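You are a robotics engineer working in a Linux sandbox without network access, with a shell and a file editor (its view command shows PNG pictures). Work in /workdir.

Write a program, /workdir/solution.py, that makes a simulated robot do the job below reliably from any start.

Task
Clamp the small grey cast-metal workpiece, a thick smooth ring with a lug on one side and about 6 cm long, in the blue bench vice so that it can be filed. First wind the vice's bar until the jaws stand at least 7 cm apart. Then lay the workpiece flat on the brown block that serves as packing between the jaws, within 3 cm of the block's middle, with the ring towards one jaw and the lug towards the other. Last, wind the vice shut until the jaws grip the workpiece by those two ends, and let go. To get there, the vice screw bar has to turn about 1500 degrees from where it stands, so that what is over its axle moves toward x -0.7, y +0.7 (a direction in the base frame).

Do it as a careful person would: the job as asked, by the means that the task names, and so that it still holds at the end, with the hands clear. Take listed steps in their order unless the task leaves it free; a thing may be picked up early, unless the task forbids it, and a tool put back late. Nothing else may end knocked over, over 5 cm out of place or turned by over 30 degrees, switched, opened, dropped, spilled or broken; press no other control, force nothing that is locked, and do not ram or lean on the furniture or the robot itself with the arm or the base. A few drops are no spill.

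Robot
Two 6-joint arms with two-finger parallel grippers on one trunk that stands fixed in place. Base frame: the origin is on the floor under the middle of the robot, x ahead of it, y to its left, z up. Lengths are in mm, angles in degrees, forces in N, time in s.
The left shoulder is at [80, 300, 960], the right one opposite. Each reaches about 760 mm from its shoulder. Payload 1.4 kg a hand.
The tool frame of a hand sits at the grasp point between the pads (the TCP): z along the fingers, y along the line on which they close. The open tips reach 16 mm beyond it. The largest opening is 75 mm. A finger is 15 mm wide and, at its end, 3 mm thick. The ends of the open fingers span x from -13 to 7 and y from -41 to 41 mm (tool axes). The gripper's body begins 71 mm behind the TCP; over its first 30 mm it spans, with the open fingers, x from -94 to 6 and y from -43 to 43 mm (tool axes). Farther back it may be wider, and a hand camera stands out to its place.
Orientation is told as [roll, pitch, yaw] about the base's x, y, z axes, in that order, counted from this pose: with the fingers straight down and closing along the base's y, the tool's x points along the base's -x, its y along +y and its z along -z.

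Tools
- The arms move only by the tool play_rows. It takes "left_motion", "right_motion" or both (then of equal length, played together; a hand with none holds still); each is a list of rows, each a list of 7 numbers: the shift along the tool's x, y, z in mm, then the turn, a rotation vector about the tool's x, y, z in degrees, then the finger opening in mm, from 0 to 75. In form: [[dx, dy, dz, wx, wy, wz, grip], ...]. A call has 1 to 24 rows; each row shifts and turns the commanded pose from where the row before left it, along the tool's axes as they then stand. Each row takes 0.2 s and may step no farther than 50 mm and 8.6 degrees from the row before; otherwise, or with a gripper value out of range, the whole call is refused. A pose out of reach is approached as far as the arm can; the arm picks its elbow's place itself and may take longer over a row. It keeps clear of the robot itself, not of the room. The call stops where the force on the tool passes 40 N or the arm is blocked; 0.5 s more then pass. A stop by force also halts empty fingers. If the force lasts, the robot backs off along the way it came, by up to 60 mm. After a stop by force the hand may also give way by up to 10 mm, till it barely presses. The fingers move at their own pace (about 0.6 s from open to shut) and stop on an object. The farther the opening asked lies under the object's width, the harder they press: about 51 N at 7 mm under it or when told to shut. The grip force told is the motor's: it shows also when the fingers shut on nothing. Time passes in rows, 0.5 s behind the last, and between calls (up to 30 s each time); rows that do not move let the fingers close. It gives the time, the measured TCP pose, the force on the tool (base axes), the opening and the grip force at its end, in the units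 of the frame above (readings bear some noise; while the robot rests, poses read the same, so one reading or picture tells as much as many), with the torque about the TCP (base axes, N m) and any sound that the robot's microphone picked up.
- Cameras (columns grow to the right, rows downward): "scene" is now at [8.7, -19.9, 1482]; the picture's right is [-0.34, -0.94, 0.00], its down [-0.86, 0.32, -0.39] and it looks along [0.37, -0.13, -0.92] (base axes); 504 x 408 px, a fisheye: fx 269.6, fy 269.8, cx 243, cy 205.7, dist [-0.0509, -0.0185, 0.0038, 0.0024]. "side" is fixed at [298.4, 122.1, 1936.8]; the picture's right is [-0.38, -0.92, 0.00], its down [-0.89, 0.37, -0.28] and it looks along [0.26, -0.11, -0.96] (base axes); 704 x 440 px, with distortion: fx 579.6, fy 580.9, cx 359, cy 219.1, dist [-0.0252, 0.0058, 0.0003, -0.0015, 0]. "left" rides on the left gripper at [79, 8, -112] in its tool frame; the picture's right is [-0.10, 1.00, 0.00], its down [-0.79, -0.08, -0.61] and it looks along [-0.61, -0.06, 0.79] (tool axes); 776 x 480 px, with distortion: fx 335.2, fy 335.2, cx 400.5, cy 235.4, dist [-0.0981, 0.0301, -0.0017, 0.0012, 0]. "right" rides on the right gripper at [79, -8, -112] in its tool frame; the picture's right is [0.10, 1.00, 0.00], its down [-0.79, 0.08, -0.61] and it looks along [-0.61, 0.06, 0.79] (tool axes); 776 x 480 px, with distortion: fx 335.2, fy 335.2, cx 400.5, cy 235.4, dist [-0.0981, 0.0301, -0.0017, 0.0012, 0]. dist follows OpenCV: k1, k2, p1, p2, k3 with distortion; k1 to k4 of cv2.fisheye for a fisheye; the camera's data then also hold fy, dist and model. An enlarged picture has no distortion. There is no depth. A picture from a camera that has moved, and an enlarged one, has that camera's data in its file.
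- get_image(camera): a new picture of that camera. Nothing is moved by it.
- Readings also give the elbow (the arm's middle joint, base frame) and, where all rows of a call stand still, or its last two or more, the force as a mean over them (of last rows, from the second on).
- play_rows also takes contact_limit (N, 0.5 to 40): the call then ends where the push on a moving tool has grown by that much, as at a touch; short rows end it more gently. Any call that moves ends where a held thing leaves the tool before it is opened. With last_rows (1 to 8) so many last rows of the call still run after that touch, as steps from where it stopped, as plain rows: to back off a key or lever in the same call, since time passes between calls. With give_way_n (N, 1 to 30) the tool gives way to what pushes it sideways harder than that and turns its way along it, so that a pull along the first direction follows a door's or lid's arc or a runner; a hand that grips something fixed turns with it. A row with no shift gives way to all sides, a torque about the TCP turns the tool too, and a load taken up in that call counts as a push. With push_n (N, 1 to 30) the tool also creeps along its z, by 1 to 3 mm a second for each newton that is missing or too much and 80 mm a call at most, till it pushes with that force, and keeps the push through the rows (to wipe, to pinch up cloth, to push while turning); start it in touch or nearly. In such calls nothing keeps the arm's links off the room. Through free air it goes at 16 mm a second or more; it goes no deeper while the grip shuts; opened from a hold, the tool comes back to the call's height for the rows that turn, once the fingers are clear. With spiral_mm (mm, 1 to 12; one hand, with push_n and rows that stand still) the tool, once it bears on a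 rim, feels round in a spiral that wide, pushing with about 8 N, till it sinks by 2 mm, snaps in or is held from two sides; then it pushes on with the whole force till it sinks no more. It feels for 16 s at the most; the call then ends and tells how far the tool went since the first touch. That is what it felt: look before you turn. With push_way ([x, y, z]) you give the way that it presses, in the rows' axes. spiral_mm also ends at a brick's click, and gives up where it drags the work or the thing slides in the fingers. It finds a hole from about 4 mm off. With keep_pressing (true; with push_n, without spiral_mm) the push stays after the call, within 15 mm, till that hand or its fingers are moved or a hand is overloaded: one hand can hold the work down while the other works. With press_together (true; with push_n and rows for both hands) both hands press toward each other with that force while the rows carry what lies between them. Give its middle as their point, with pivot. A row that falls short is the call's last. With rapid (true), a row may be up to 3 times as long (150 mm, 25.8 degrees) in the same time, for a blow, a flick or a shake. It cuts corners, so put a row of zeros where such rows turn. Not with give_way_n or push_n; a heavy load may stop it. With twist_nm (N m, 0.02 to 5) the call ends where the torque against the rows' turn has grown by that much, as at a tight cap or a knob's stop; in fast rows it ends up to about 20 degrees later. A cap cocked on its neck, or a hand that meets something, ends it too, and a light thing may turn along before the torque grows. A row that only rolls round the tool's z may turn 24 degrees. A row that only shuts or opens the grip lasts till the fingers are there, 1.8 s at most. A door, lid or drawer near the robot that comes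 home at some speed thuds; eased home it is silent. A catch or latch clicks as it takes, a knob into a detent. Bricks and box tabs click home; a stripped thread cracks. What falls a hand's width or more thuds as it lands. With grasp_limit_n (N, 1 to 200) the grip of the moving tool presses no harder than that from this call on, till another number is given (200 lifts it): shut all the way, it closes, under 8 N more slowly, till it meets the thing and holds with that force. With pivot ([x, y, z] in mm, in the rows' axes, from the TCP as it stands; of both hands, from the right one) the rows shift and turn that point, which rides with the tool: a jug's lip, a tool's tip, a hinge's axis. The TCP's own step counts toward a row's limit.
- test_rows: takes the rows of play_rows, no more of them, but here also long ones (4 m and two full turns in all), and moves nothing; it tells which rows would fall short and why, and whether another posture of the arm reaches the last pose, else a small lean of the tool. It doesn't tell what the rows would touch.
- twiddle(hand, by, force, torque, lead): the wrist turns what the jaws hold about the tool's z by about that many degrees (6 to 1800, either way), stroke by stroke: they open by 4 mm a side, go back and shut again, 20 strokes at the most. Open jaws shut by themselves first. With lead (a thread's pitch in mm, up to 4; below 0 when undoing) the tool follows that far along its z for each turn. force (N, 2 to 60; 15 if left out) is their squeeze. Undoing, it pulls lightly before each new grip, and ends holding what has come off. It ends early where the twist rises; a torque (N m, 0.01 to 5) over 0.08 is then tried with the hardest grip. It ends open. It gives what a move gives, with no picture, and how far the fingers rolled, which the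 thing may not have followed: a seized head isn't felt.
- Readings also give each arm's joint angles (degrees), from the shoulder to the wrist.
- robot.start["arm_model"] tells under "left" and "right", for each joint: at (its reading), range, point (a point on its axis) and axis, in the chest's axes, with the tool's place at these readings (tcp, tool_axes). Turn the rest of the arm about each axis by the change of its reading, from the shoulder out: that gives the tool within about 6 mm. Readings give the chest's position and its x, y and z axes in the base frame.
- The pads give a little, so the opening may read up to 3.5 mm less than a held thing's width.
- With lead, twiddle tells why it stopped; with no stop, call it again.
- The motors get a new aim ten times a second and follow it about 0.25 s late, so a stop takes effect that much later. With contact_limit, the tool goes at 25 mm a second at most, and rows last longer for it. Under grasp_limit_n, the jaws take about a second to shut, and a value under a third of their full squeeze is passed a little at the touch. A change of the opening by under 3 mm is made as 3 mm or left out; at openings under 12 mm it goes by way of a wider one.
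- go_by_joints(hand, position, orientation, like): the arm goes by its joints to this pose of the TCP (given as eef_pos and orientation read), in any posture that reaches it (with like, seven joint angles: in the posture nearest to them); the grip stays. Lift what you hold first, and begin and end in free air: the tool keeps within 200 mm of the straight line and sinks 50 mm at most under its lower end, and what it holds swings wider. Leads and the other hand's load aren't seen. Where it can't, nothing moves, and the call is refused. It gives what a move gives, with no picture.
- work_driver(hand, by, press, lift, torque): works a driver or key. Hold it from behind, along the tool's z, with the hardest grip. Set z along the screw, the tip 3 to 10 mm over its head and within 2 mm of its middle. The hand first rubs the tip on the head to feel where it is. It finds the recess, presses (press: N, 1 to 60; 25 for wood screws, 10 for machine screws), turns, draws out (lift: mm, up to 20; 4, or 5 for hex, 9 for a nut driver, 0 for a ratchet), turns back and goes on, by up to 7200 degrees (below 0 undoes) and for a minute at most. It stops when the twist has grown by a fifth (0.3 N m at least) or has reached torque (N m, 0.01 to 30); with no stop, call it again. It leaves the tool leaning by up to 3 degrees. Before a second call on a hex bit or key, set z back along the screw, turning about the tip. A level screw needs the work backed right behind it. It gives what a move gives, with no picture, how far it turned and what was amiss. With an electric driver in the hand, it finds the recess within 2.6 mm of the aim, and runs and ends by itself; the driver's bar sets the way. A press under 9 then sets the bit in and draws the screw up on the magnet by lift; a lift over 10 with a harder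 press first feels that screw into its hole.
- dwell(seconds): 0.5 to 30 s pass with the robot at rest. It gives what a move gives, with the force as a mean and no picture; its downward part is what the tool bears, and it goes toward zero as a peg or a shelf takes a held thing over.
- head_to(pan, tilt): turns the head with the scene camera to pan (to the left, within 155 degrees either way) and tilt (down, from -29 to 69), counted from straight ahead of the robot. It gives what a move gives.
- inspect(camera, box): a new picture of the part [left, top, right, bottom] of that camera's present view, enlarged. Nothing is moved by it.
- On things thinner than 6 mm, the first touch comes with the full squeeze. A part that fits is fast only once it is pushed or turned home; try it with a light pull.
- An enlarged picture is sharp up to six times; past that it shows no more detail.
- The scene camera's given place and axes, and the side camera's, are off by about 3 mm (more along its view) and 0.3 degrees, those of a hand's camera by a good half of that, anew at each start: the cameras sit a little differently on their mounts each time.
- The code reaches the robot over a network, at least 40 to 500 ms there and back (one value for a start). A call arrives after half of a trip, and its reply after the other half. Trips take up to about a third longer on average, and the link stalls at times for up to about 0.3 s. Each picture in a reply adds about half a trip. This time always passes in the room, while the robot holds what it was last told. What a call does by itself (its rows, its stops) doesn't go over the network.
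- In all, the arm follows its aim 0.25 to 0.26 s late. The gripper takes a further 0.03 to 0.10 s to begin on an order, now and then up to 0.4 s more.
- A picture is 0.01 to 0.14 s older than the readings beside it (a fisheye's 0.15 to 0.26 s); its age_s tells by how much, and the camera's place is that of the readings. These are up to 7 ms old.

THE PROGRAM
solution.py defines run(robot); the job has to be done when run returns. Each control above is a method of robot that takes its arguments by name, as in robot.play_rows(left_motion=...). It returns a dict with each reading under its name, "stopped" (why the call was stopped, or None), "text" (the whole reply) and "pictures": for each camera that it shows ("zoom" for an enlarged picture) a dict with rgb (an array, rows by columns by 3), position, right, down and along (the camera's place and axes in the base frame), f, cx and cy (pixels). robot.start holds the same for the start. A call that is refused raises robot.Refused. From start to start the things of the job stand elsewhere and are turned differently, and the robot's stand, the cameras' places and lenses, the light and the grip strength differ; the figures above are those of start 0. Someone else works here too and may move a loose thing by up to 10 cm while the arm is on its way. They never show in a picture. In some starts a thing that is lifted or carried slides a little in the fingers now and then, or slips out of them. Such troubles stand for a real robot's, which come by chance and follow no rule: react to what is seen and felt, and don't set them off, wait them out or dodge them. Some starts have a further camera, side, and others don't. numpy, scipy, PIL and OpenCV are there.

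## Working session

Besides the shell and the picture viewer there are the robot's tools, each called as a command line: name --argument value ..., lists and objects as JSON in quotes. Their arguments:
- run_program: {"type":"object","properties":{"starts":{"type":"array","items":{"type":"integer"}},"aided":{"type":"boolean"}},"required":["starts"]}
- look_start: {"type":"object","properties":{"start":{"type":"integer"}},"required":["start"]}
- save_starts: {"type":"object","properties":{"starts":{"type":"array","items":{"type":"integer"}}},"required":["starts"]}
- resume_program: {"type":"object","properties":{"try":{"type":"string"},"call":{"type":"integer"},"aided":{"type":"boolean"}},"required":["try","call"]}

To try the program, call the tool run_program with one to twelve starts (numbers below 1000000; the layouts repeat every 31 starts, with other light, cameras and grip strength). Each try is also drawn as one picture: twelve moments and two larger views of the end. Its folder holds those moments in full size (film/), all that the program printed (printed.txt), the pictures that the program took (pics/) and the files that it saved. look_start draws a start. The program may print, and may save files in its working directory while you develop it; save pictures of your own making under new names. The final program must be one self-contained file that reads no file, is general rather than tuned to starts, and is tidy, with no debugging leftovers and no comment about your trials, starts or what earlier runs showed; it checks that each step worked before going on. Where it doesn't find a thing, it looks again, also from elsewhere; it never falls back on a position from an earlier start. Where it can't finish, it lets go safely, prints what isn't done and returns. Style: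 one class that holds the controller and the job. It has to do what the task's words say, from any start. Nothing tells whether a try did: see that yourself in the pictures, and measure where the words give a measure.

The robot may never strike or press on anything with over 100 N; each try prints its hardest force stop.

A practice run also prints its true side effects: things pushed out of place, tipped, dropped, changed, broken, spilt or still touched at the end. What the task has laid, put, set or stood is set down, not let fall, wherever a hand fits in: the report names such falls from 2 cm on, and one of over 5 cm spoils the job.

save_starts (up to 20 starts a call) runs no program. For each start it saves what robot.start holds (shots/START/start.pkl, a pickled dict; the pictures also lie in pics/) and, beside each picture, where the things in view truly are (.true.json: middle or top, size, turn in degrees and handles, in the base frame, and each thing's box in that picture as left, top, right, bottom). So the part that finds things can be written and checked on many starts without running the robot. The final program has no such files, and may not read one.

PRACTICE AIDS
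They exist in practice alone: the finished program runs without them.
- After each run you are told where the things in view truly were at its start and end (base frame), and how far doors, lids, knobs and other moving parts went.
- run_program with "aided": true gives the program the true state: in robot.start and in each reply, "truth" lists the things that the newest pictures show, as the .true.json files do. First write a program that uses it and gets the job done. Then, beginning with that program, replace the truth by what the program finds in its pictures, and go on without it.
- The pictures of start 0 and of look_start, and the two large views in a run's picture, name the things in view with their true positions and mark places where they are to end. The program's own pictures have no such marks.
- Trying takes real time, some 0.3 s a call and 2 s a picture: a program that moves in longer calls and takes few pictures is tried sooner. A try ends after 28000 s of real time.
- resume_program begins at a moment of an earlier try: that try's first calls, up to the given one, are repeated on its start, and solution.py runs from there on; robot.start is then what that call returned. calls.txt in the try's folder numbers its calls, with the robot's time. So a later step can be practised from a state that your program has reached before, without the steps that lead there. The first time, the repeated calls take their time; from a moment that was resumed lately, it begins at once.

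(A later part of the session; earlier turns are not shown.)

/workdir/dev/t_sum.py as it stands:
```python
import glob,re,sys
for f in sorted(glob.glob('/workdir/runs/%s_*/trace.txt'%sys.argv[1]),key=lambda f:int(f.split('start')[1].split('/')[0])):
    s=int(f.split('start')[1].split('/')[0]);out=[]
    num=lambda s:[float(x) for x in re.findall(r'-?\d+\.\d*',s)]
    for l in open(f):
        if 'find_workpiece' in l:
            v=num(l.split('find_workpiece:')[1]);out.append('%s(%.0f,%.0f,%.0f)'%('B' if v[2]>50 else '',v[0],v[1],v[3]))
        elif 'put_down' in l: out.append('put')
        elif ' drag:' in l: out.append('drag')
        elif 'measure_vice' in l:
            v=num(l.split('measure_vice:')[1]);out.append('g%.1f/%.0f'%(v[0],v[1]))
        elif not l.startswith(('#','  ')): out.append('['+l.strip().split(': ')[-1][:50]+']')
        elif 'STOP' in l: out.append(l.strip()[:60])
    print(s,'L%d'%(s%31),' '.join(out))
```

```bash
cd /workdir; export OMP_NUM_THREADS=1; python3 dev/t_sum.py 034; wc -l dev/core.py dev/job.py; ls runs | tail -20
```

```text
400 L28 g76.0/72 (144,132,45) put (56,-156,-82) #127 STOP stopped in row 4 (right hand): the force on the to [the force on the tool passed its limit at 43 N (th] g76.0/72 (56,-156,-83) #138 STOP stopped in row 3 (right hand): the force on the to [the force on the tool passed its limit at 42 N (th] g76.0/72 (56,-156,-82) #149 STOP stopped in row 3 (right hand): the force on the to [the force on the tool passed its limit at 42 N (th] g76.0/72 (56,-156,-82) #160 STOP stopped in row 3 (right hand): the force on the to [the force on the tool passed its limit at 44 N (th] g76.0/72 (56,-156,-82) #171 STOP stopped in row 3 (right hand): the force on the to [the force on the tool passed its limit at 44 N (th] g76.0/72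 (56,-156,-82) #182 STOP stopped in row 3 (right hand): the force on the to [the force on the tool passed its limit at 43 N (th] [laying the workpiece on the block, and what comes ]
412 L9 g77.0/74 (70,154,-148) put B(-29,5,-178) g61.4/24 g61.4/24 [The workpiece is clamped in the vice.]
413 L10 g76.6/74 (61,194,-173) put B(-34,-4,177) g61.2/26 g61.1/21 [The workpiece is clamped in the vice.]
414 L11 g76.6/74 (63,147,22) put (65,175,-0) put B(-50,12,2) g61.0/26 g61.0/24 [The workpiece is clamped in the vice.]
415 L12 g76.7/82 (76,147,-155) put B(-27,-0,178) g60.8/24 g60.8/22 [The workpiece is clamped in the vice.]
416 L13 g77.4/87 (140,186,-122) put B(-24,-3,177) g61.3/24 g61.3/22 [The workpiece is clamped in the vice.]
417 L14 g76.3/76 (140,161,125) put (62,158,151) put B(-28,5,-179) g60.4/24 g60.4/22 [The workpiece is clamped in the vice.]
418 L15 #27 STOP stopped in row 7 (right hand): the force on the too [the force on the tool passed its limit at 46 N (th] g52.7/69 g77.4/99 (177,138,-129) put B(-25,-5,177) g61.2/24 g61.2/22 [The workpiece is clamped in the vice.]
419 L16 g76.8/78 (117,233,92) [the workpiece is not where it was seen] g76.8/78 (117,233,92) [the workpiece is not where it was seen] g76.8/78 (117,233,92) [the workpiece is not where it was seen] g76.9/78 (117,233,92) drag (43,185,95) put (58,171,156) put B(-29,-2,180) g61.0/24 g60.9/22 [The workpiece is clamped in the vice.]
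420 L17 g76.1/80 (191,127,128) drag (140,244,128) put (42,182,178) put B(-30,2,174) g59.7/22 g59.7/22 [The workpiece is clamped in the vice.]
421 L18 g77.2/76 (92,201,2) put (68,180,-41) put (26,194,-98) put (24,185,-96) put (28,192,-101) put (28,187,-97) put (25,190,-90) put (34,167,-95) put (30,173,-99) put (24,193,-99) put (27,172,-95) put (32,170,-103) put (28,176,-100) put (30,173,-97) put (32,176,-95) put (30,176,-100) put (36,176,-101) put (34,178,-98) put (31,178,-98) put (34,175,-99) put (34,181,-99) put (32,179,-99) put (31,181,-97) put (34,183,-97) put (34,183,-97) put (38,181,-98) put (38,181,-99) put (59,173,-27) put [laying the workpiece on the block, and what comes ]
422 L19 g77.1/93 (207,164,161) put B(-28,-0,179) g60.9/26 g60.9/22 [The workpiece is clamped in the vice.]
  743 dev/core.py
  833 dev/job.py
 1576 total
033_start404
033_start405
033_start406
033_start407
033_start408
033_start409
033_start410
033_start411
034_start400
034_start412
034_start413
034_start414
034_start415
034_start416
034_start417
034_start418
034_start419
034_start420
034_start421
034_start422
```

```bash
cd /workdir; cat dev/job.py
```

```text
# --------------------------------------------------------------------------------------- job

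class ViceJob:
    """The controller and the job."""

    def __init__(self, robot):
        self.robot = robot
        self.reading = robot.start
        chest = np.array(robot.start["chest position"])
        self.mount = {hand: chest + (60.0, -300.0 * MIRROR[hand], 0.0) for hand in HANDS}
        self.aim = {hand: self.read_joints(hand) for hand in HANDS}
        self.wish = dict(self.aim)
        self.adrift = set(HANDS)  # the arms whose commanded pose is known only roughly
        self.lag = {hand: np.zeros(6) for hand in HANDS}
        self.held = {hand: None for hand in HANDS}
        self.opening = {hand: OPEN for hand in HANDS}
        self.home = {hand: PARKED.copy() for hand in HANDS}
        # What the readings miss: an offset for each joint and a shift of the arm's mount.
        self.error = {hand: np.zeros(9) for hand in HANDS}
        self.doubt = {hand: variances(0.6, 0.9, 1.8, 3.5, 2, 3, 5, 5, 4.5) for hand in HANDS}
        self.sighted_at = {hand: PARKED for hand in HANDS}
        self.scene = None
        self.vice = np.eye(4)
        self.scene_to_vice = np.eye(4)
        self.gap = 0.0
        self.bar = 0.0
        self.crank, self.finger, self.depth = None, 0.0, 0.0
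        self.piece, self.taken_from = None, None
        self.laid, self.clamped, self.mendings = False, False, 0
        self.clutter, self.stages = None, []

    # ---------------------------------------------------------------------------- the arms

    def read_joints(self, hand):
        angles = np.array(self.reading[hand + "_joint angles"])[[0, 1, 3, 4, 5, 6]] - (0, 0, 0, 0, 90, 0)
        return angles * (MIRROR[hand], 1, 1, 1, MIRROR[hand], MIRROR[hand])

    def joints(self, hand):
        return self.read_joints(hand) + self.error[hand][:6]

    def target(self, hand):
        """The true joints at which the arm was last told to be."""
        return self.wish[hand] + self.error[hand][:6]

    def mount_pose(self, hand):
        return inverse(self.vice) @ shift(self.mount[hand] + self.error[hand][6:])

    def tool(self, hand, joints=None):
        return self.mount_pose(hand) @ forward(self.joints(hand) if joints is None else joints)

    def solve(self, hand, poses):
        return backward(inverse(self.mount_pose(hand)) @ poses)

    def softness(self, hand, joints):
        """The degrees that each joint gives for each newton of push along each of the vice's axes."""
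        nudged = self.tool(hand, joints[..., None, :] + np.degrees(1e-4) * np.eye(6))[..., :3, 3]
        levers = (nudged - self.tool(hand, joints)[..., None, :3, 3]) / 1e-4 / 1000.0
        return np.degrees(levers / STIFFNESS[:, None])

    def push(self, hand):
        """The force that the tool exerts, as the joints' giving tells it."""
        giving = self.aim[hand] - self.read_joints(hand)
        return np.linalg.lstsq(self.softness(hand, self.joints(hand)), giving, rcond=None)[0]

    def room_in_joints(self, hand, joints):
        return np.minimum(joint_room(joints), joint_room(joints - self.error[hand][:6]) + 2.0)

    def move(self, hand, path, speed=40.0, opening=None, rest=0):
        """Go through these true joint postures at no more than speed mm a row."""
        if opening is not None:
            self.opening[hand] = float(opening)
        wishes = np.atleast_2d(path) - self.error[hand][:6]
        aims = np.clip(backward(displaced(forward(wishes), self.lag[hand])), JOINT_LOW, JOINT_HIGH)
        aims = self.paced(np.vstack([self.aim[hand], aims]), speed)
        self.wish[hand] = wishes[-1]
        aims = np.vstack([aims] + [aims[-1]] * rest)
        poses = forward(aims)
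        steps = six_of(inverse(poses[:-1]) @ poses[1:])
        for first in range(0, len(steps), 24):
            rows = [[*step.tolist(), self.opening[hand]] for step in steps[first:first + 24]]
            self.reading = self.robot.play_rows(**{hand + "_motion": rows})
            self.aim[hand] = aims[first + len(rows)]
            short = re.search(r"row (\d+): ([^;]*); short by", self.reading["text"])
            if self.reading["stopped"] or short:
                self.aim[hand] = self.wish[hand] = self.read_joints(hand)
                self.lag[hand] = np.zeros(6)
                self.adrift.add(hand)
                raise RuntimeError(self.reading["stopped"] or short[2])

    @staticmethod
    def paced(postures, speed):
        """The same path in even steps, each of which fits into one row."""
        fine = np.vstack([postures[:1]] + [np.linspace(start, end, int(np.abs(end - start).max()) + 2)[1:]
                                           for start, end in zip(postures, postures[1:])])
        poses = forward(fine)
        steps = six_of(inverse(poses[:-1]) @ poses[1:])
        effort = np.max([np.linalg.norm(steps[:, :3], axis=1) / speed, np.linalg.norm(steps[:, 3:], axis=1) / 8.0,
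                         np.abs(np.diff(fine, axis=0)).max(1) / 8.0], axis=0)
        spent = np.concatenate([[0.0], np.cumsum(effort + 1e-9)])
        marks = np.linspace(0.0, spent[-1], int(spent[-1]) + 2)
        return np.stack([np.interp(marks, spent, joint) for joint in fine.T], axis=1)

    def slide(self, hand, pose, speed=15.0):
        """Take the tool straight to this pose in the vice frame."""
        self.move(hand, self.solve(hand, straight(self.tool(hand, self.target(hand)), pose)), speed)

    def approach(self, hand, pose, parts=(0.45, 0.75), tolerance=2.0, tries=4):
        """Slide to this pose in stages, leading the soft arm by as much as it last trailed; gives the miss in mm."""
        start, goal = self.tool(hand), self.tool(hand, self.solve(hand, pose))
        for number, part in enumerate([*parts] + [1.0] * tries):
            self.lag[hand] = difference(forward(self.aim[hand]), forward(self.read_joints(hand)))
            self.wish[hand] = self.read_joints(hand)
            self.slide(hand, displaced(start, part * difference(pose, start)), 9.0)
            miss = np.linalg.norm(difference(goal, self.tool(hand)) * (1, 1, 1, 2, 2, 2))
            if number >= len(parts) and miss < tolerance or number > len(parts) and miss > BLOCKED:
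                break
        return miss

    def raised(self, hand, poses, height):
        """These poses swung up by the shoulder alone, which is never out of reach."""
        joints = self.solve(hand, poses)
        angle = np.degrees(height / np.linalg.norm(forward(joints)[..., :3, 3], axis=-1))
        return self.tool(hand, joints - np.multiply.outer(angle, np.eye(6)[1]))

    def set_opening(self, hand, opening):
        self.move(hand, self.target(hand), opening=opening, rest=1)

    def surroundings(self, hand):
        """What a travelling hand keeps away from, in groups; there is room for low things on the bench, tall ones beside it."""
        swept = cylinder(BAR_HALF + 3, -6, 6, count=12)[:, ::-1] + hub_at(self.gap)
        blocks = [corners((BENCH_EDGE, 900), (-190, 1500), (-900, 25)), swept,
                  corners((60, 900), (-1000, -190), (-900, 135)), corners((330, 900), (-1000, 1500), (0, 320))]
        return [vice_pieces(self.gap), self.robot_parts(hand)] + [[solid(points, "wood", "room")] for points in blocks]

    def trunk(self):
        height = self.mount["left"][2]
        blocks = [corners((-120, 166), (-380, 380), (0, height - 100)), corners((-120, 10), (-60, 60), (0, height + 600))]
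        return placed([solid(points, "steel", "robot") for points in blocks], inverse(self.vice))

    def robot_parts(self, hand):
        """The trunk, and a box round the other arm."""
        middles, radii = self.body_balls(OTHER[hand], self.joints(OTHER[hand]), self.opening[OTHER[hand]])
        along_arm = self.mount_pose(OTHER[hand]) @ frame(turn_about(2, self.joints(OTHER[hand])[0]))
        middles, radii = apply(inverse(along_arm), middles), radii[:, None] + 15.0
        box = corners(*zip((middles - radii).min(0), (middles + radii).max(0)))
        return self.trunk() + [solid(apply(along_arm, box), "steel", "robot")]

    def body_balls(self, hand, joints, opening):
        """Middles in the vice frame and radii of balls that make up the hand and the forearm."""
        balls = hand_balls(hand, opening)
        if self.held[hand] is not None:
            load = np.c_[apply(self.held[hand], WORKPIECE_BALLS[:, :3]), WORKPIECE_BALLS[:, 3]]
            balls = np.vstack([hand_balls(hand, 2 * RING_RADIUS), load])
        elbow, wrist, _ = arm_points(joints)
        arm = np.stack([elbow + part * (wrist - elbow) for part in (0.0, 0.25, 0.5, 0.75, 1.0)], axis=-2)
        middles = np.concatenate([apply(forward(joints), balls[:, :3]), arm], axis=-2)
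        return apply(self.mount_pose(hand), middles), np.concatenate([balls[:, 3], np.full(5, 42.0)])

    def clearances(self, hand, joints, opening, groups):
        """How far the hand and forearm keep from each group of pieces, and from the loose things."""
        middles, radii = self.body_balls(hand, joints, opening)
        return (np.array([distance_to(pieces, middles) for pieces in groups] + [self.from_clutter(middles)]) - radii).min(-1)

    def clearance(self, hand, joints, opening, pieces):
        return self.clearances(hand, joints, opening, [pieces]).min(0)

    def from_clutter(self, points):
        """The distance of each point from the loose things on the bench."""
        if self.clutter is None:
            return np.full(points.shape[:-1], 1e3)
        corner, step, distances = self.clutter
        cells = np.clip(((points[..., :2] - corner) / step).round().astype(int), 0, len(distances) - 1)
        aside, above = distances[cells[..., 1], cells[..., 0]], points[..., 2] - CLUTTER_HEIGHT
        return np.where(aside > 0, np.hypot(aside, np.maximum(above, 0.0)), above)

    def stops_near(self, hand, end):
        """Raised, drawn back and folded postures over which the arm may come to or leave this one."""
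        pose = self.tool(hand, end)
        poses = [shift(up * UP) @ pose @ shift((0.0, 0.0, -back)) for up in (0, 50, 110) for back in (0, 40, 90)]
        stops = [stop for stop in self.solve(hand, np.array(poses[1:])) if abs(stop[0] - end[0]) < 25.0]
        stops += [end - (0, up, 0, 0, 0, 0) for up in (8, 20, 35)] + [np.append(end[0], PARKED[1:])]
        return [stop for stop in stops if joint_room(stop) > 0]

    def route(self, hand, goal):
        """The shortest clear way through the joints to this posture."""
        groups, opening = self.surroundings(hand), self.opening[hand]
        ends = np.array([self.target(hand), goal])
        stops = [*ends, *self.stops_near(hand, ends[0]), *self.stops_near(hand, ends[1])]
        room_at_ends = self.clearances(hand, ends, opening, groups)

        def crowding(start, end):
            leg = np.linspace(start, end, 6 + int(np.abs(end - start).max() / 2.5))
            from_ends = np.linalg.norm(forward(leg)[:, None, :3, 3] - forward(ends)[:, :3, 3], axis=2)
            needed = np.minimum((room_at_ends[:, None] - 3.0 + 0.2 * from_ends).min(-1), TRAVEL_ROOM)
            return max((needed - self.clearances(hand, leg, opening, groups)).max(), 0.0)

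        queue, done = [(0.0, True, [0])], set()
        while True:
            cost, checked, way = heapq.heappop(queue)
            if way[-1] in done:
                continue
            if not checked:
                penalty = 100.0 * crowding(stops[way[-2]], stops[way[-1]])
                heapq.heappush(queue, (cost + penalty, True, way))
            elif way[-1] == 1:
                if cost > 2000.0:
                    raise RuntimeError(f"the {hand} arm has no clear way")
                return np.array([stops[stop] for stop in way[1:]])
            else:
                done.add(way[-1])
                for stop in set(range(len(stops))) - done:
                    length = np.abs(stops[stop] - stops[way[-1]]).max() + 3.0
                    heapq.heappush(queue, (cost + length, False, way + [stop]))

    def go_to(self, hand, goal, speed=45.0):
        way = self.route(hand, goal)
        self.lag[hand] = np.zeros(6)
        self.move(hand, way, speed)

    def travel(self, hand, goal, speed=45.0):
        """Go to this posture by a clear way, once the other arm has swung aside."""
        postures = goal - np.outer((0.0, 15.0, 30.0), np.eye(6)[1])
        self.swing_clear(OTHER[hand], self.body_balls(hand, postures, AJAR)[0].reshape(-1, 3), 130.0)
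        self.go_to(hand, goal, speed)

    def park(self, hand):
        self.go_to(hand, self.home[hand])
        if hand in self.adrift:
            self.anchor(hand)

    def anchor(self, hand):
        """Rows are only steps, so command the present aim outright to make it exact again."""
        pose = shift(self.mount[hand]) @ forward(self.aim[hand])
        angles = Rotation.from_matrix(pose[:3, :3] @ turn_about(1, 180.0)).as_euler("xyz", degrees=True)
        self.reading = self.robot.go_by_joints(hand=hand, position=pose[:3, 3].tolist(), orientation=angles.tolist(),
                                               like=list(self.reading[hand + "_joint angles"]))
        self.adrift.discard(hand)

    def fold_arms(self):
        """From the start: shut the fingers, draw back, then go up and out of the scene camera's way."""
        for hand in HANDS:
            start, self.home[hand][0] = self.tool(hand), self.joints(hand)[0]
            outward = (start[:3, 3] - self.mount[hand]) * (1.0, 1.0, 0.0)
            back = -unit(outward) * np.clip(np.linalg.norm(outward) - 230.0, 0.0, 70.0)
            poses = np.array([shift(back + 10.0 * UP) @ start, shift(back + 110.0 * UP) @ start])
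            self.set_opening(hand, 0.0)
            self.move(hand, np.vstack([self.solve(hand, poses), self.home[hand]]))
            self.anchor(hand)

    # ------------------------------------------------------------------------------- looking

    def turn_head(self, pan, tilt):
        self.reading = self.robot.head_to(pan=float(pan), tilt=float(np.clip(tilt, 0.0, 68.0)))
        self.scene = view_of(self.robot.get_image(camera="scene")["pictures"]["scene"])

    def enlarge(self, pixel, half):
        """An enlarged view about this pixel of the scene camera, with the arms marked as hiding what is behind them."""
        size = np.array(self.scene["hidden"].shape[::-1])
        pixel = np.clip(pixel, half, size - half - 1)
        box = [int(value) for value in (*(pixel - half), *(pixel + half))]
        view = view_of(self.robot.inspect(camera="scene", box=box)["pictures"]["zoom"])
        back = inverse(camera_pose(view)) @ self.vice
        for hand in HANDS:
            middles, radii = self.body_balls(hand, self.joints(hand), self.opening[hand])
            hulls = [apply(self.tool(hand), hull) for hull in hand_hulls(self.opening[hand])]
            hulls += [middle + radius * np.vstack([circle(1.0, 8), np.eye(3), -np.eye(3)])
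                      for middle, radius in zip(middles, radii) if radius > 0]
< truncated lines 270-575 >
...y([0.2, 0.5, 1.0])[:, None]
        for (level, lift), (side, hand) in itertools.product(enumerate(lifts), enumerate(HANDS)):
            poses = pinch_pose(place, azimuths, tilts, lift)
            cost = self.pose_costs(hand, poses, AJAR) + LIFT_COSTS[level] + np.abs(tilts - 30.0) / 25.0
            cells = np.isfinite(cost)
            poses = poses[cells]
            way_in = shift(parts[..., None] * drawn_back(poses)) @ poses
            way_in = np.concatenate([way_in, self.raised(hand, way_in[-1], parts * CARRY)])
            cost[cells] += 0.4 * self.pose_costs(hand, way_in, AJAR).max(0)
            cost[cells] += 0.4 * self.pose_costs(hand, self.raised(hand, poses, parts * CARRY), 36.0).max(0)
            costs[level, side] = cost
        return costs.min(0), np.array(lifts)[costs.argmin(0)]

    def lying_costs(self, place):
        """For each yaw, how tightly the workpiece would lie at this place."""
        points = apply(frame(turn_about(2, AZIMUTHS), place + 7.0 * UP), WORKPIECE_POINTS)
        walls = [piece for piece in vice_pieces(self.gap) if piece["part"] != "block"]
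        room = np.minimum(distance_to(walls, points), self.from_clutter(points)).min(1)
        brink = 0.0 if place[2] else 0.2 * max(BENCH_EDGE + 70.0 - place[0], 0.0)
        return np.where(room > 4.5, brink + 10.0 * np.exp(-np.maximum(room, 0) / 4.0), np.inf)

    def plan_move(self):
        """The first pick and put of the cheapest series that leaves the workpiece along the screw on the block.

        Also gives that series' cost, and the cost onward from each free place on the bench at the present yaw.
        """
        offset = (LUG_END + EAR_END) / 2
        goals = [(np.array([-self.gap / 2 - sense * offset, y, BLOCK_TOP]), (1 - sense) * len(AZIMUTHS) // 4)
                 for y in (0.0, 14.0, -14.0) for sense in (1, -1)]
        places = [place for place, _ in goals] + self.stages
        picks = [self.station_table(place) for place in places]
        puts = [self.station_table(place, lifts=LIFTS) for place, _ in goals] + picks[len(goals):]
        yaw = heading(self.piece[:3, 0])
        here = self.station_table(self.piece[:3, 3], yaw)
        # Axes: place, hand, the workpiece's yaw, the hand's azimuth from that yaw, tilt.
        steps = np.arange(len(AZIMUTHS))
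        taking, leaving = (np.array([table[0] for table in tables])[:, :, (steps[:, None] + steps) % len(steps)]
                           for tables in (picks, puts))
        skew = np.abs(wrap(AZIMUTHS, 180.0))[:, None]
        pinching = 10.0 + np.where(skew < 51.0, np.maximum(skew - 25.0, 0.0) ** 2 / 90.0, np.inf)
        tipping = np.abs(TILTS[:, None] - TILTS)
        tipping = np.where(tipping < 14.0, 0.25 * tipping, np.inf)
        lying = np.array([self.lying_costs(place) for place in places])
        onward = np.full(lying.shape, np.inf)
        for number, (place, goal) in enumerate(goals):
            onward[number, goal] = 0.1 * abs(place[1]) + 1.5 * (goal > 0)
        for _ in range(5):
            putting = leaving + (lying + onward)[:, None, :, None, None]
            carrying = pinching + (putting.min((0, 2))[..., None, :] + tipping).min(-1)
            onward = np.minimum(onward, (taking + carrying[:, None]).min((1, 3, 4)))
        totals = here[0] + carrying
        side, turned, lean = first = np.unravel_index(totals.argmin(), totals.shape)
        choices = putting[:, side, :, turned] + tipping[lean]
        number, laid, put_lean = np.unravel_index(choices.argmin(), choices.shape)
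        second = (side, (laid + turned) % len(steps), put_lean)
        pick = Station(HANDS[side], self.piece[:3, 3], yaw + AZIMUTHS[turned], TILTS[lean], here[1][first])
        put = Station(HANDS[side], places[number], AZIMUTHS[second[1]], TILTS[put_lean], puts[number][1][second])
        alike = np.minimum(lying + onward, HOPELESS)[len(goals):, np.abs(wrap(AZIMUTHS - yaw)) < 20.0]
        return pick, put, AZIMUTHS[laid], totals.min(), alike.mean(1)

    def plan_drag(self, stage_costs):
        """Hand, hooking pose and way for drawing the ring to a place from which it is easily pinched."""
        place, best = self.piece[:3, 3], (np.inf,)
        hand = min(HANDS, key=lambda hand: np.linalg.norm(place - self.mount_pose(hand)[:3, 3]))
        outward = heading(place - self.mount_pose(hand)[:3, 3])
        aside, tilts, rolls, shorts = corners(range(-40, 41, 4), range(30, 73, 2), range(-75, 76, 15), HOOK_SHORTS).T
        poses, slopes = hook_pose(place, outward + aside, tilts, rolls, shorts)
        costs = 0.3 * self.pose_costs(hand, poses, 0.0) - 4.0 * np.sqrt(np.clip(slopes, 0.0, 45.0))
        costs += np.abs(aside) / 20.0 + 1.5 * shorts
        sides = [np.where(side, costs, np.inf) for side in (rolls > 0, rolls <= 0)]
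        hooks = [hook for side in sides for hook in np.argsort(side)[:20] if np.isfinite(side[hook])]
        for hook, (stage, onward) in itertools.product(hooks, zip(self.stages, stage_costs)):
            way = np.linspace(0.0, 1.0, 12)[:, None] * (stage - place) * (1, 1, 0)
            balls = apply(self.piece, WORKPIECE_BALLS[:, :3]) + way[:, None]
            room = np.minimum(distance_to(vice_pieces(self.gap), balls), self.from_clutter(balls)) - WORKPIECE_BALLS[:, 3]
            passing = self.clearance(hand, self.solve(hand, shift(way) @ poses[hook]), 0.0, [])
            free = (room > np.minimum(room[0], 5.0) - 1.0).all(1) & (passing > min(passing[0], 11.0) - 1.0)
            way = way[np.cumprod(free & np.isfinite(self.pose_costs(hand, shift(way) @ poses[hook], 0.0))) > 0]
            askew = wrap(heading(place - stage) - outward - aside[hook]) / (20.0 + slopes[hook])
            cost = costs[hook] + onward + 0.5 * np.linalg.norm(stage - place - way[-1]) + 5.0 * askew**2
            if onward < HOPELESS and np.linalg.norm(way[-1]) > 20.0 and cost < best[0]:
                best = (cost, hand, poses[hook], way)
        if np.isinf(best[0]):
            raise RuntimeError("the workpiece or its place on the block is out of reach")
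        return best[1:]

    def plan_nudge(self):
        """Hand, pose and way for pushing the lug into line with the screw, where the ring can't be pinched."""
        yaw = heading(self.piece[:3, 0])
        by = np.clip(wrap(yaw, 180.0), -35.0, 35.0)
        across = direction(yaw - by / 2 - 90.0 * np.sign(by))
        start = apply(self.piece, [(LUG_END - BOSS_RADIUS, 0.0, 0.0)])[0] - (BOSS_RADIUS + 14.0) * across
        way = np.linspace(0.0, 8.0 + abs(by) / NUDGE_RATE, 8)[:, None] * across
        azimuths, tilts, lifts = corners(wrap(yaw, 180.0) - by / 2 + np.arange(-20, 21, 10), TILTS, NUDGE_LIFTS).T
        poses = pinch_pose(start, azimuths, tilts, lifts)
        passed = shift(np.array([[way[0]], [way[-1]], [CARRY * UP]])) @ poses
        costs = np.array([self.pose_costs(hand, passed, 0.0).max(0) for hand in HANDS])
        costs += lifts + tilts / 10.0 + np.abs(azimuths - azimuths.mean()) / 5.0
        if np.isinf(costs.min()):
            raise RuntimeError("the workpiece lies out of reach on the block")
        side, choice = np.unravel_index(costs.argmin(), costs.shape)
        return HANDS[side], poses[choice], way

    # ------------------------------------------------------------------------ moving the workpiece

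    def drag(self, hand, pose, way, force):
        """Set the shut fingertips down in or beside the workpiece, lean on them with this force and draw them along."""
        self.set_opening(hand, 0.0)
        self.travel(hand, self.solve(hand, shift(40.0 * UP - 70.0 * unit(pose[:3, 2] * (1, 1, 0))) @ pose))
        place = self.piece[:3, 3]
        for look in range(4):
            seen = self.sight_workpiece(hand)[:3, 3]
            pose, place = shift(seen - place) @ pose, seen
            over = self.raised(hand, pose, 24.0)
            if look == 3 or np.linalg.norm(difference(over, self.tool(hand))[:2]) < 3.0:
                break
            self.approach(hand, over, () if look else (0.45, 0.75), 3.0, 2)
        joints = self.solve(hand, shift(way) @ pose)
        press = self.softness(hand, joints) @ UP * -force
        self.move(hand, joints[0], 5.0)
        self.lag[hand][2] -= np.clip(difference(self.tool(hand), pose)[2], 0.0, 15.0)
        self.move(hand, joints[0] + press[0], 5.0, rest=2)
        self.move(hand, joints + press, 7.0)
        self.move(hand, joints[-1], 9.0)
        self.lag[hand] = np.zeros(6)
        self.slide(hand, self.raised(hand, self.tool(hand), CARRY), 9.0)
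        self.piece = shift(way[-1]) @ self.piece

    def pick_up(self, station):
        hand = station.hand
        pose = pinch_pose(*station[1:])
        self.opening[hand] = AJAR
        self.travel(hand, self.solve(hand, shift(drawn_back(pose)) @ pose))
        seen = self.sight_workpiece(hand)
        if np.linalg.norm(seen[:3, 3] - self.piece[:3, 3]) > 12.0:
            raise RuntimeError("the workpiece has been moved")
        pose = pinch_pose(seen[:3, 3], *station[2:])
        if self.approach(hand, pose) > BLOCKED:
            raise RuntimeError("the fingers did not get round the ring")
        held = inverse(self.tool(hand)) @ seen
        self.set_opening(hand, 0.0)
        if not 28.0 < self.reading[hand + "_finger_gap"] < 42.0:
            self.set_opening(hand, AJAR)
            raise RuntimeError("the fingers did not shut on the ring")
        self.held[hand] = shift((0.0, -held[1, 3], 0.0)) @ held
        self.taken_from = (station, heading(seen[:3, 0]))
        self.lag[hand] = np.zeros(6)
        self.slide(hand, self.raised(hand, pose, CARRY), 9.0)

    def setting_pose(self, station, yaw):
        """The tool's pose that sets the workpiece, as it sits in the fingers, on the station's place at this yaw."""
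        pose, held = pinch_pose(*station[1:]), self.held[station.hand]
        pose = frame(turn_about(2, yaw - heading((pose @ held)[:3, 0]))) @ pose
        ring = apply(pose @ held, [UP * RING_HEIGHT / 2])[0]
        lowest = min(apply(pose @ held, WORKPIECE_POINTS)[:, 2].min() - 0.6,
                     apply(pose, [TIP_CORNER])[0, 2] - station.lift + 1.0)
        return shift(station.place - (*ring[:2], lowest)) @ pose

    def put_down(self, station, yaw):
        hand, pose = station.hand, self.setting_pose(station, yaw)
        self.travel(hand, self.solve(hand, self.raised(hand, pose, CARRY)), 25.0)
        self.sight_vice(hand)
        if self.reading[hand + "_finger_gap"] < 20.0:
            raise RuntimeError("the workpiece has slipped out of the fingers")
        self.approach(hand, self.raised(hand, pose, 0.85 * CARRY), (), 3.0, 3)
        if self.approach(hand, pose, (0.35, 0.65), tries=1) > 16.0 and station is not self.taken_from[0]:
            self.slide(hand, self.raised(hand, pose, CARRY))
            raise RuntimeError("the workpiece did not go down onto its place")
        laid = self.tool(hand) @ self.held[hand]
        self.held[hand] = None
        self.set_opening(hand, AJAR)
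        self.piece = flat_pose(*apply(laid, [UP * RING_HEIGHT / 2])[0, :2], station.place[2], heading(laid[:3, 0]))
        self.slide(hand, shift(drawn_back(pose)) @ pose, 9.0)

    def on_block(self):
        return self.piece[2, 3] > BLOCK_TOP / 2

    def is_laid(self):
        """Whether the workpiece lies near the block's middle, and so straight that the jaws won't twist it out.

        The fixed jaw straightens the flat end as it meets it, but not the round lug. Each mending makes the test milder.
        """
        middle = apply(self.piece, [((LUG_END + EAR_END) / 2, 0.0, 0.0)])[0]
        off = middle - (BLOCK_FROM_JAW - self.gap, 0.0, BLOCK_TOP)
        allowed = (4.5 if self.piece[0, 0] > 0 else 7.0) + 1.2 * self.mendings
        return np.linalg.norm(off) < 27.0 and abs(off[2]) < 6.0 and abs(wrap(heading(self.piece[:3, 0]), 180.0)) < allowed

    def move_workpiece(self):
        """Bring the workpiece one move nearer to lying on the block."""
        self.find_workpiece()
        self.laid = self.is_laid()
        if not self.laid:
            self.mendings = self.mendings + 1 if self.on_block() else 0
            self.survey_bench()
            pick, put, yaw, cost, stage_costs = self.plan_move()
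            if np.isfinite(cost):
                self.pick_up(pick)
                self.put_down(put, yaw)
            elif self.on_block():
                self.drag(*self.plan_nudge(), 0.0)
            else:
                self.drag(*self.plan_drag(stage_costs), HOOK_PRESS)

    # ----------------------------------------------------------------------------- the whole job

    def withdraw(self):
        """Set down what a hand still holds, and bring both arms back to rest."""
        for hand in HANDS:
            if self.held[hand] is not None and self.reading[hand + "_finger_gap"] > 20.0:
                self.put_down(*self.taken_from)
            self.held[hand] = None
            if np.abs(self.target(hand) - self.home[hand]).max() > 10.0:
                if self.clearance(hand, self.joints(hand), self.opening[hand], self.fixtures()) < 12.0:
                    self.slide(hand, shift(drawn_back(self.tool(hand))) @ self.tool(hand), 9.0)
                self.park(hand)

    def next_step(self):
        """What has to be done next, as words and as a method."""
        if self.crank is None:
            return "finding the vice", self.get_ready
        if self.laid:
            return "winding the vice shut", self.shut_vice
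        if self.gap < WIDE - 3.0:
            return "winding the vice open", self.open_vice
        return "laying the workpiece on the block", self.move_workpiece

    def get_ready(self):
        self.find_vice()
        hand, rotation = self.plan_crank()
        postures = self.solve(hand, self.crank_poses(rotation, AZIMUTHS, WIDE, CRANK_STANDOFF))
        self.swing_clear(OTHER[hand], self.body_balls(hand, postures, 0.0)[0].reshape(-1, 3), 150.0)
        self.crank = hand, rotation

    def attempt(self, words, step):
        try:
            step()
        except (RuntimeError, self.robot.Refused) as trouble:
            print(f"Trouble while {words}: {trouble}")
            return False
        return True

    def run(self):
        self.attempt("folding the arms", self.fold_arms)
        failures = 0
        for _ in range(MOST_STEPS):
            failures = 0 if self.attempt(*self.next_step()) else failures + 1
            at_rest = any(self.attempt("drawing the hands back", self.withdraw) for _ in range(4))
            if self.clamped or not at_rest or failures == MOST_FAILURES:
                break
            if self.crank and failures:
                self.attempt("looking at the vice", self.measure_vice)
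        if not self.clamped:
            print(f"Not done: {self.next_step()[0]}, and what comes after it.")
        else:
            print("The workpiece is clamped in the vice." if at_rest else "Not done: taking the hands away.")


def run(robot):
    ViceJob(robot).run()
```

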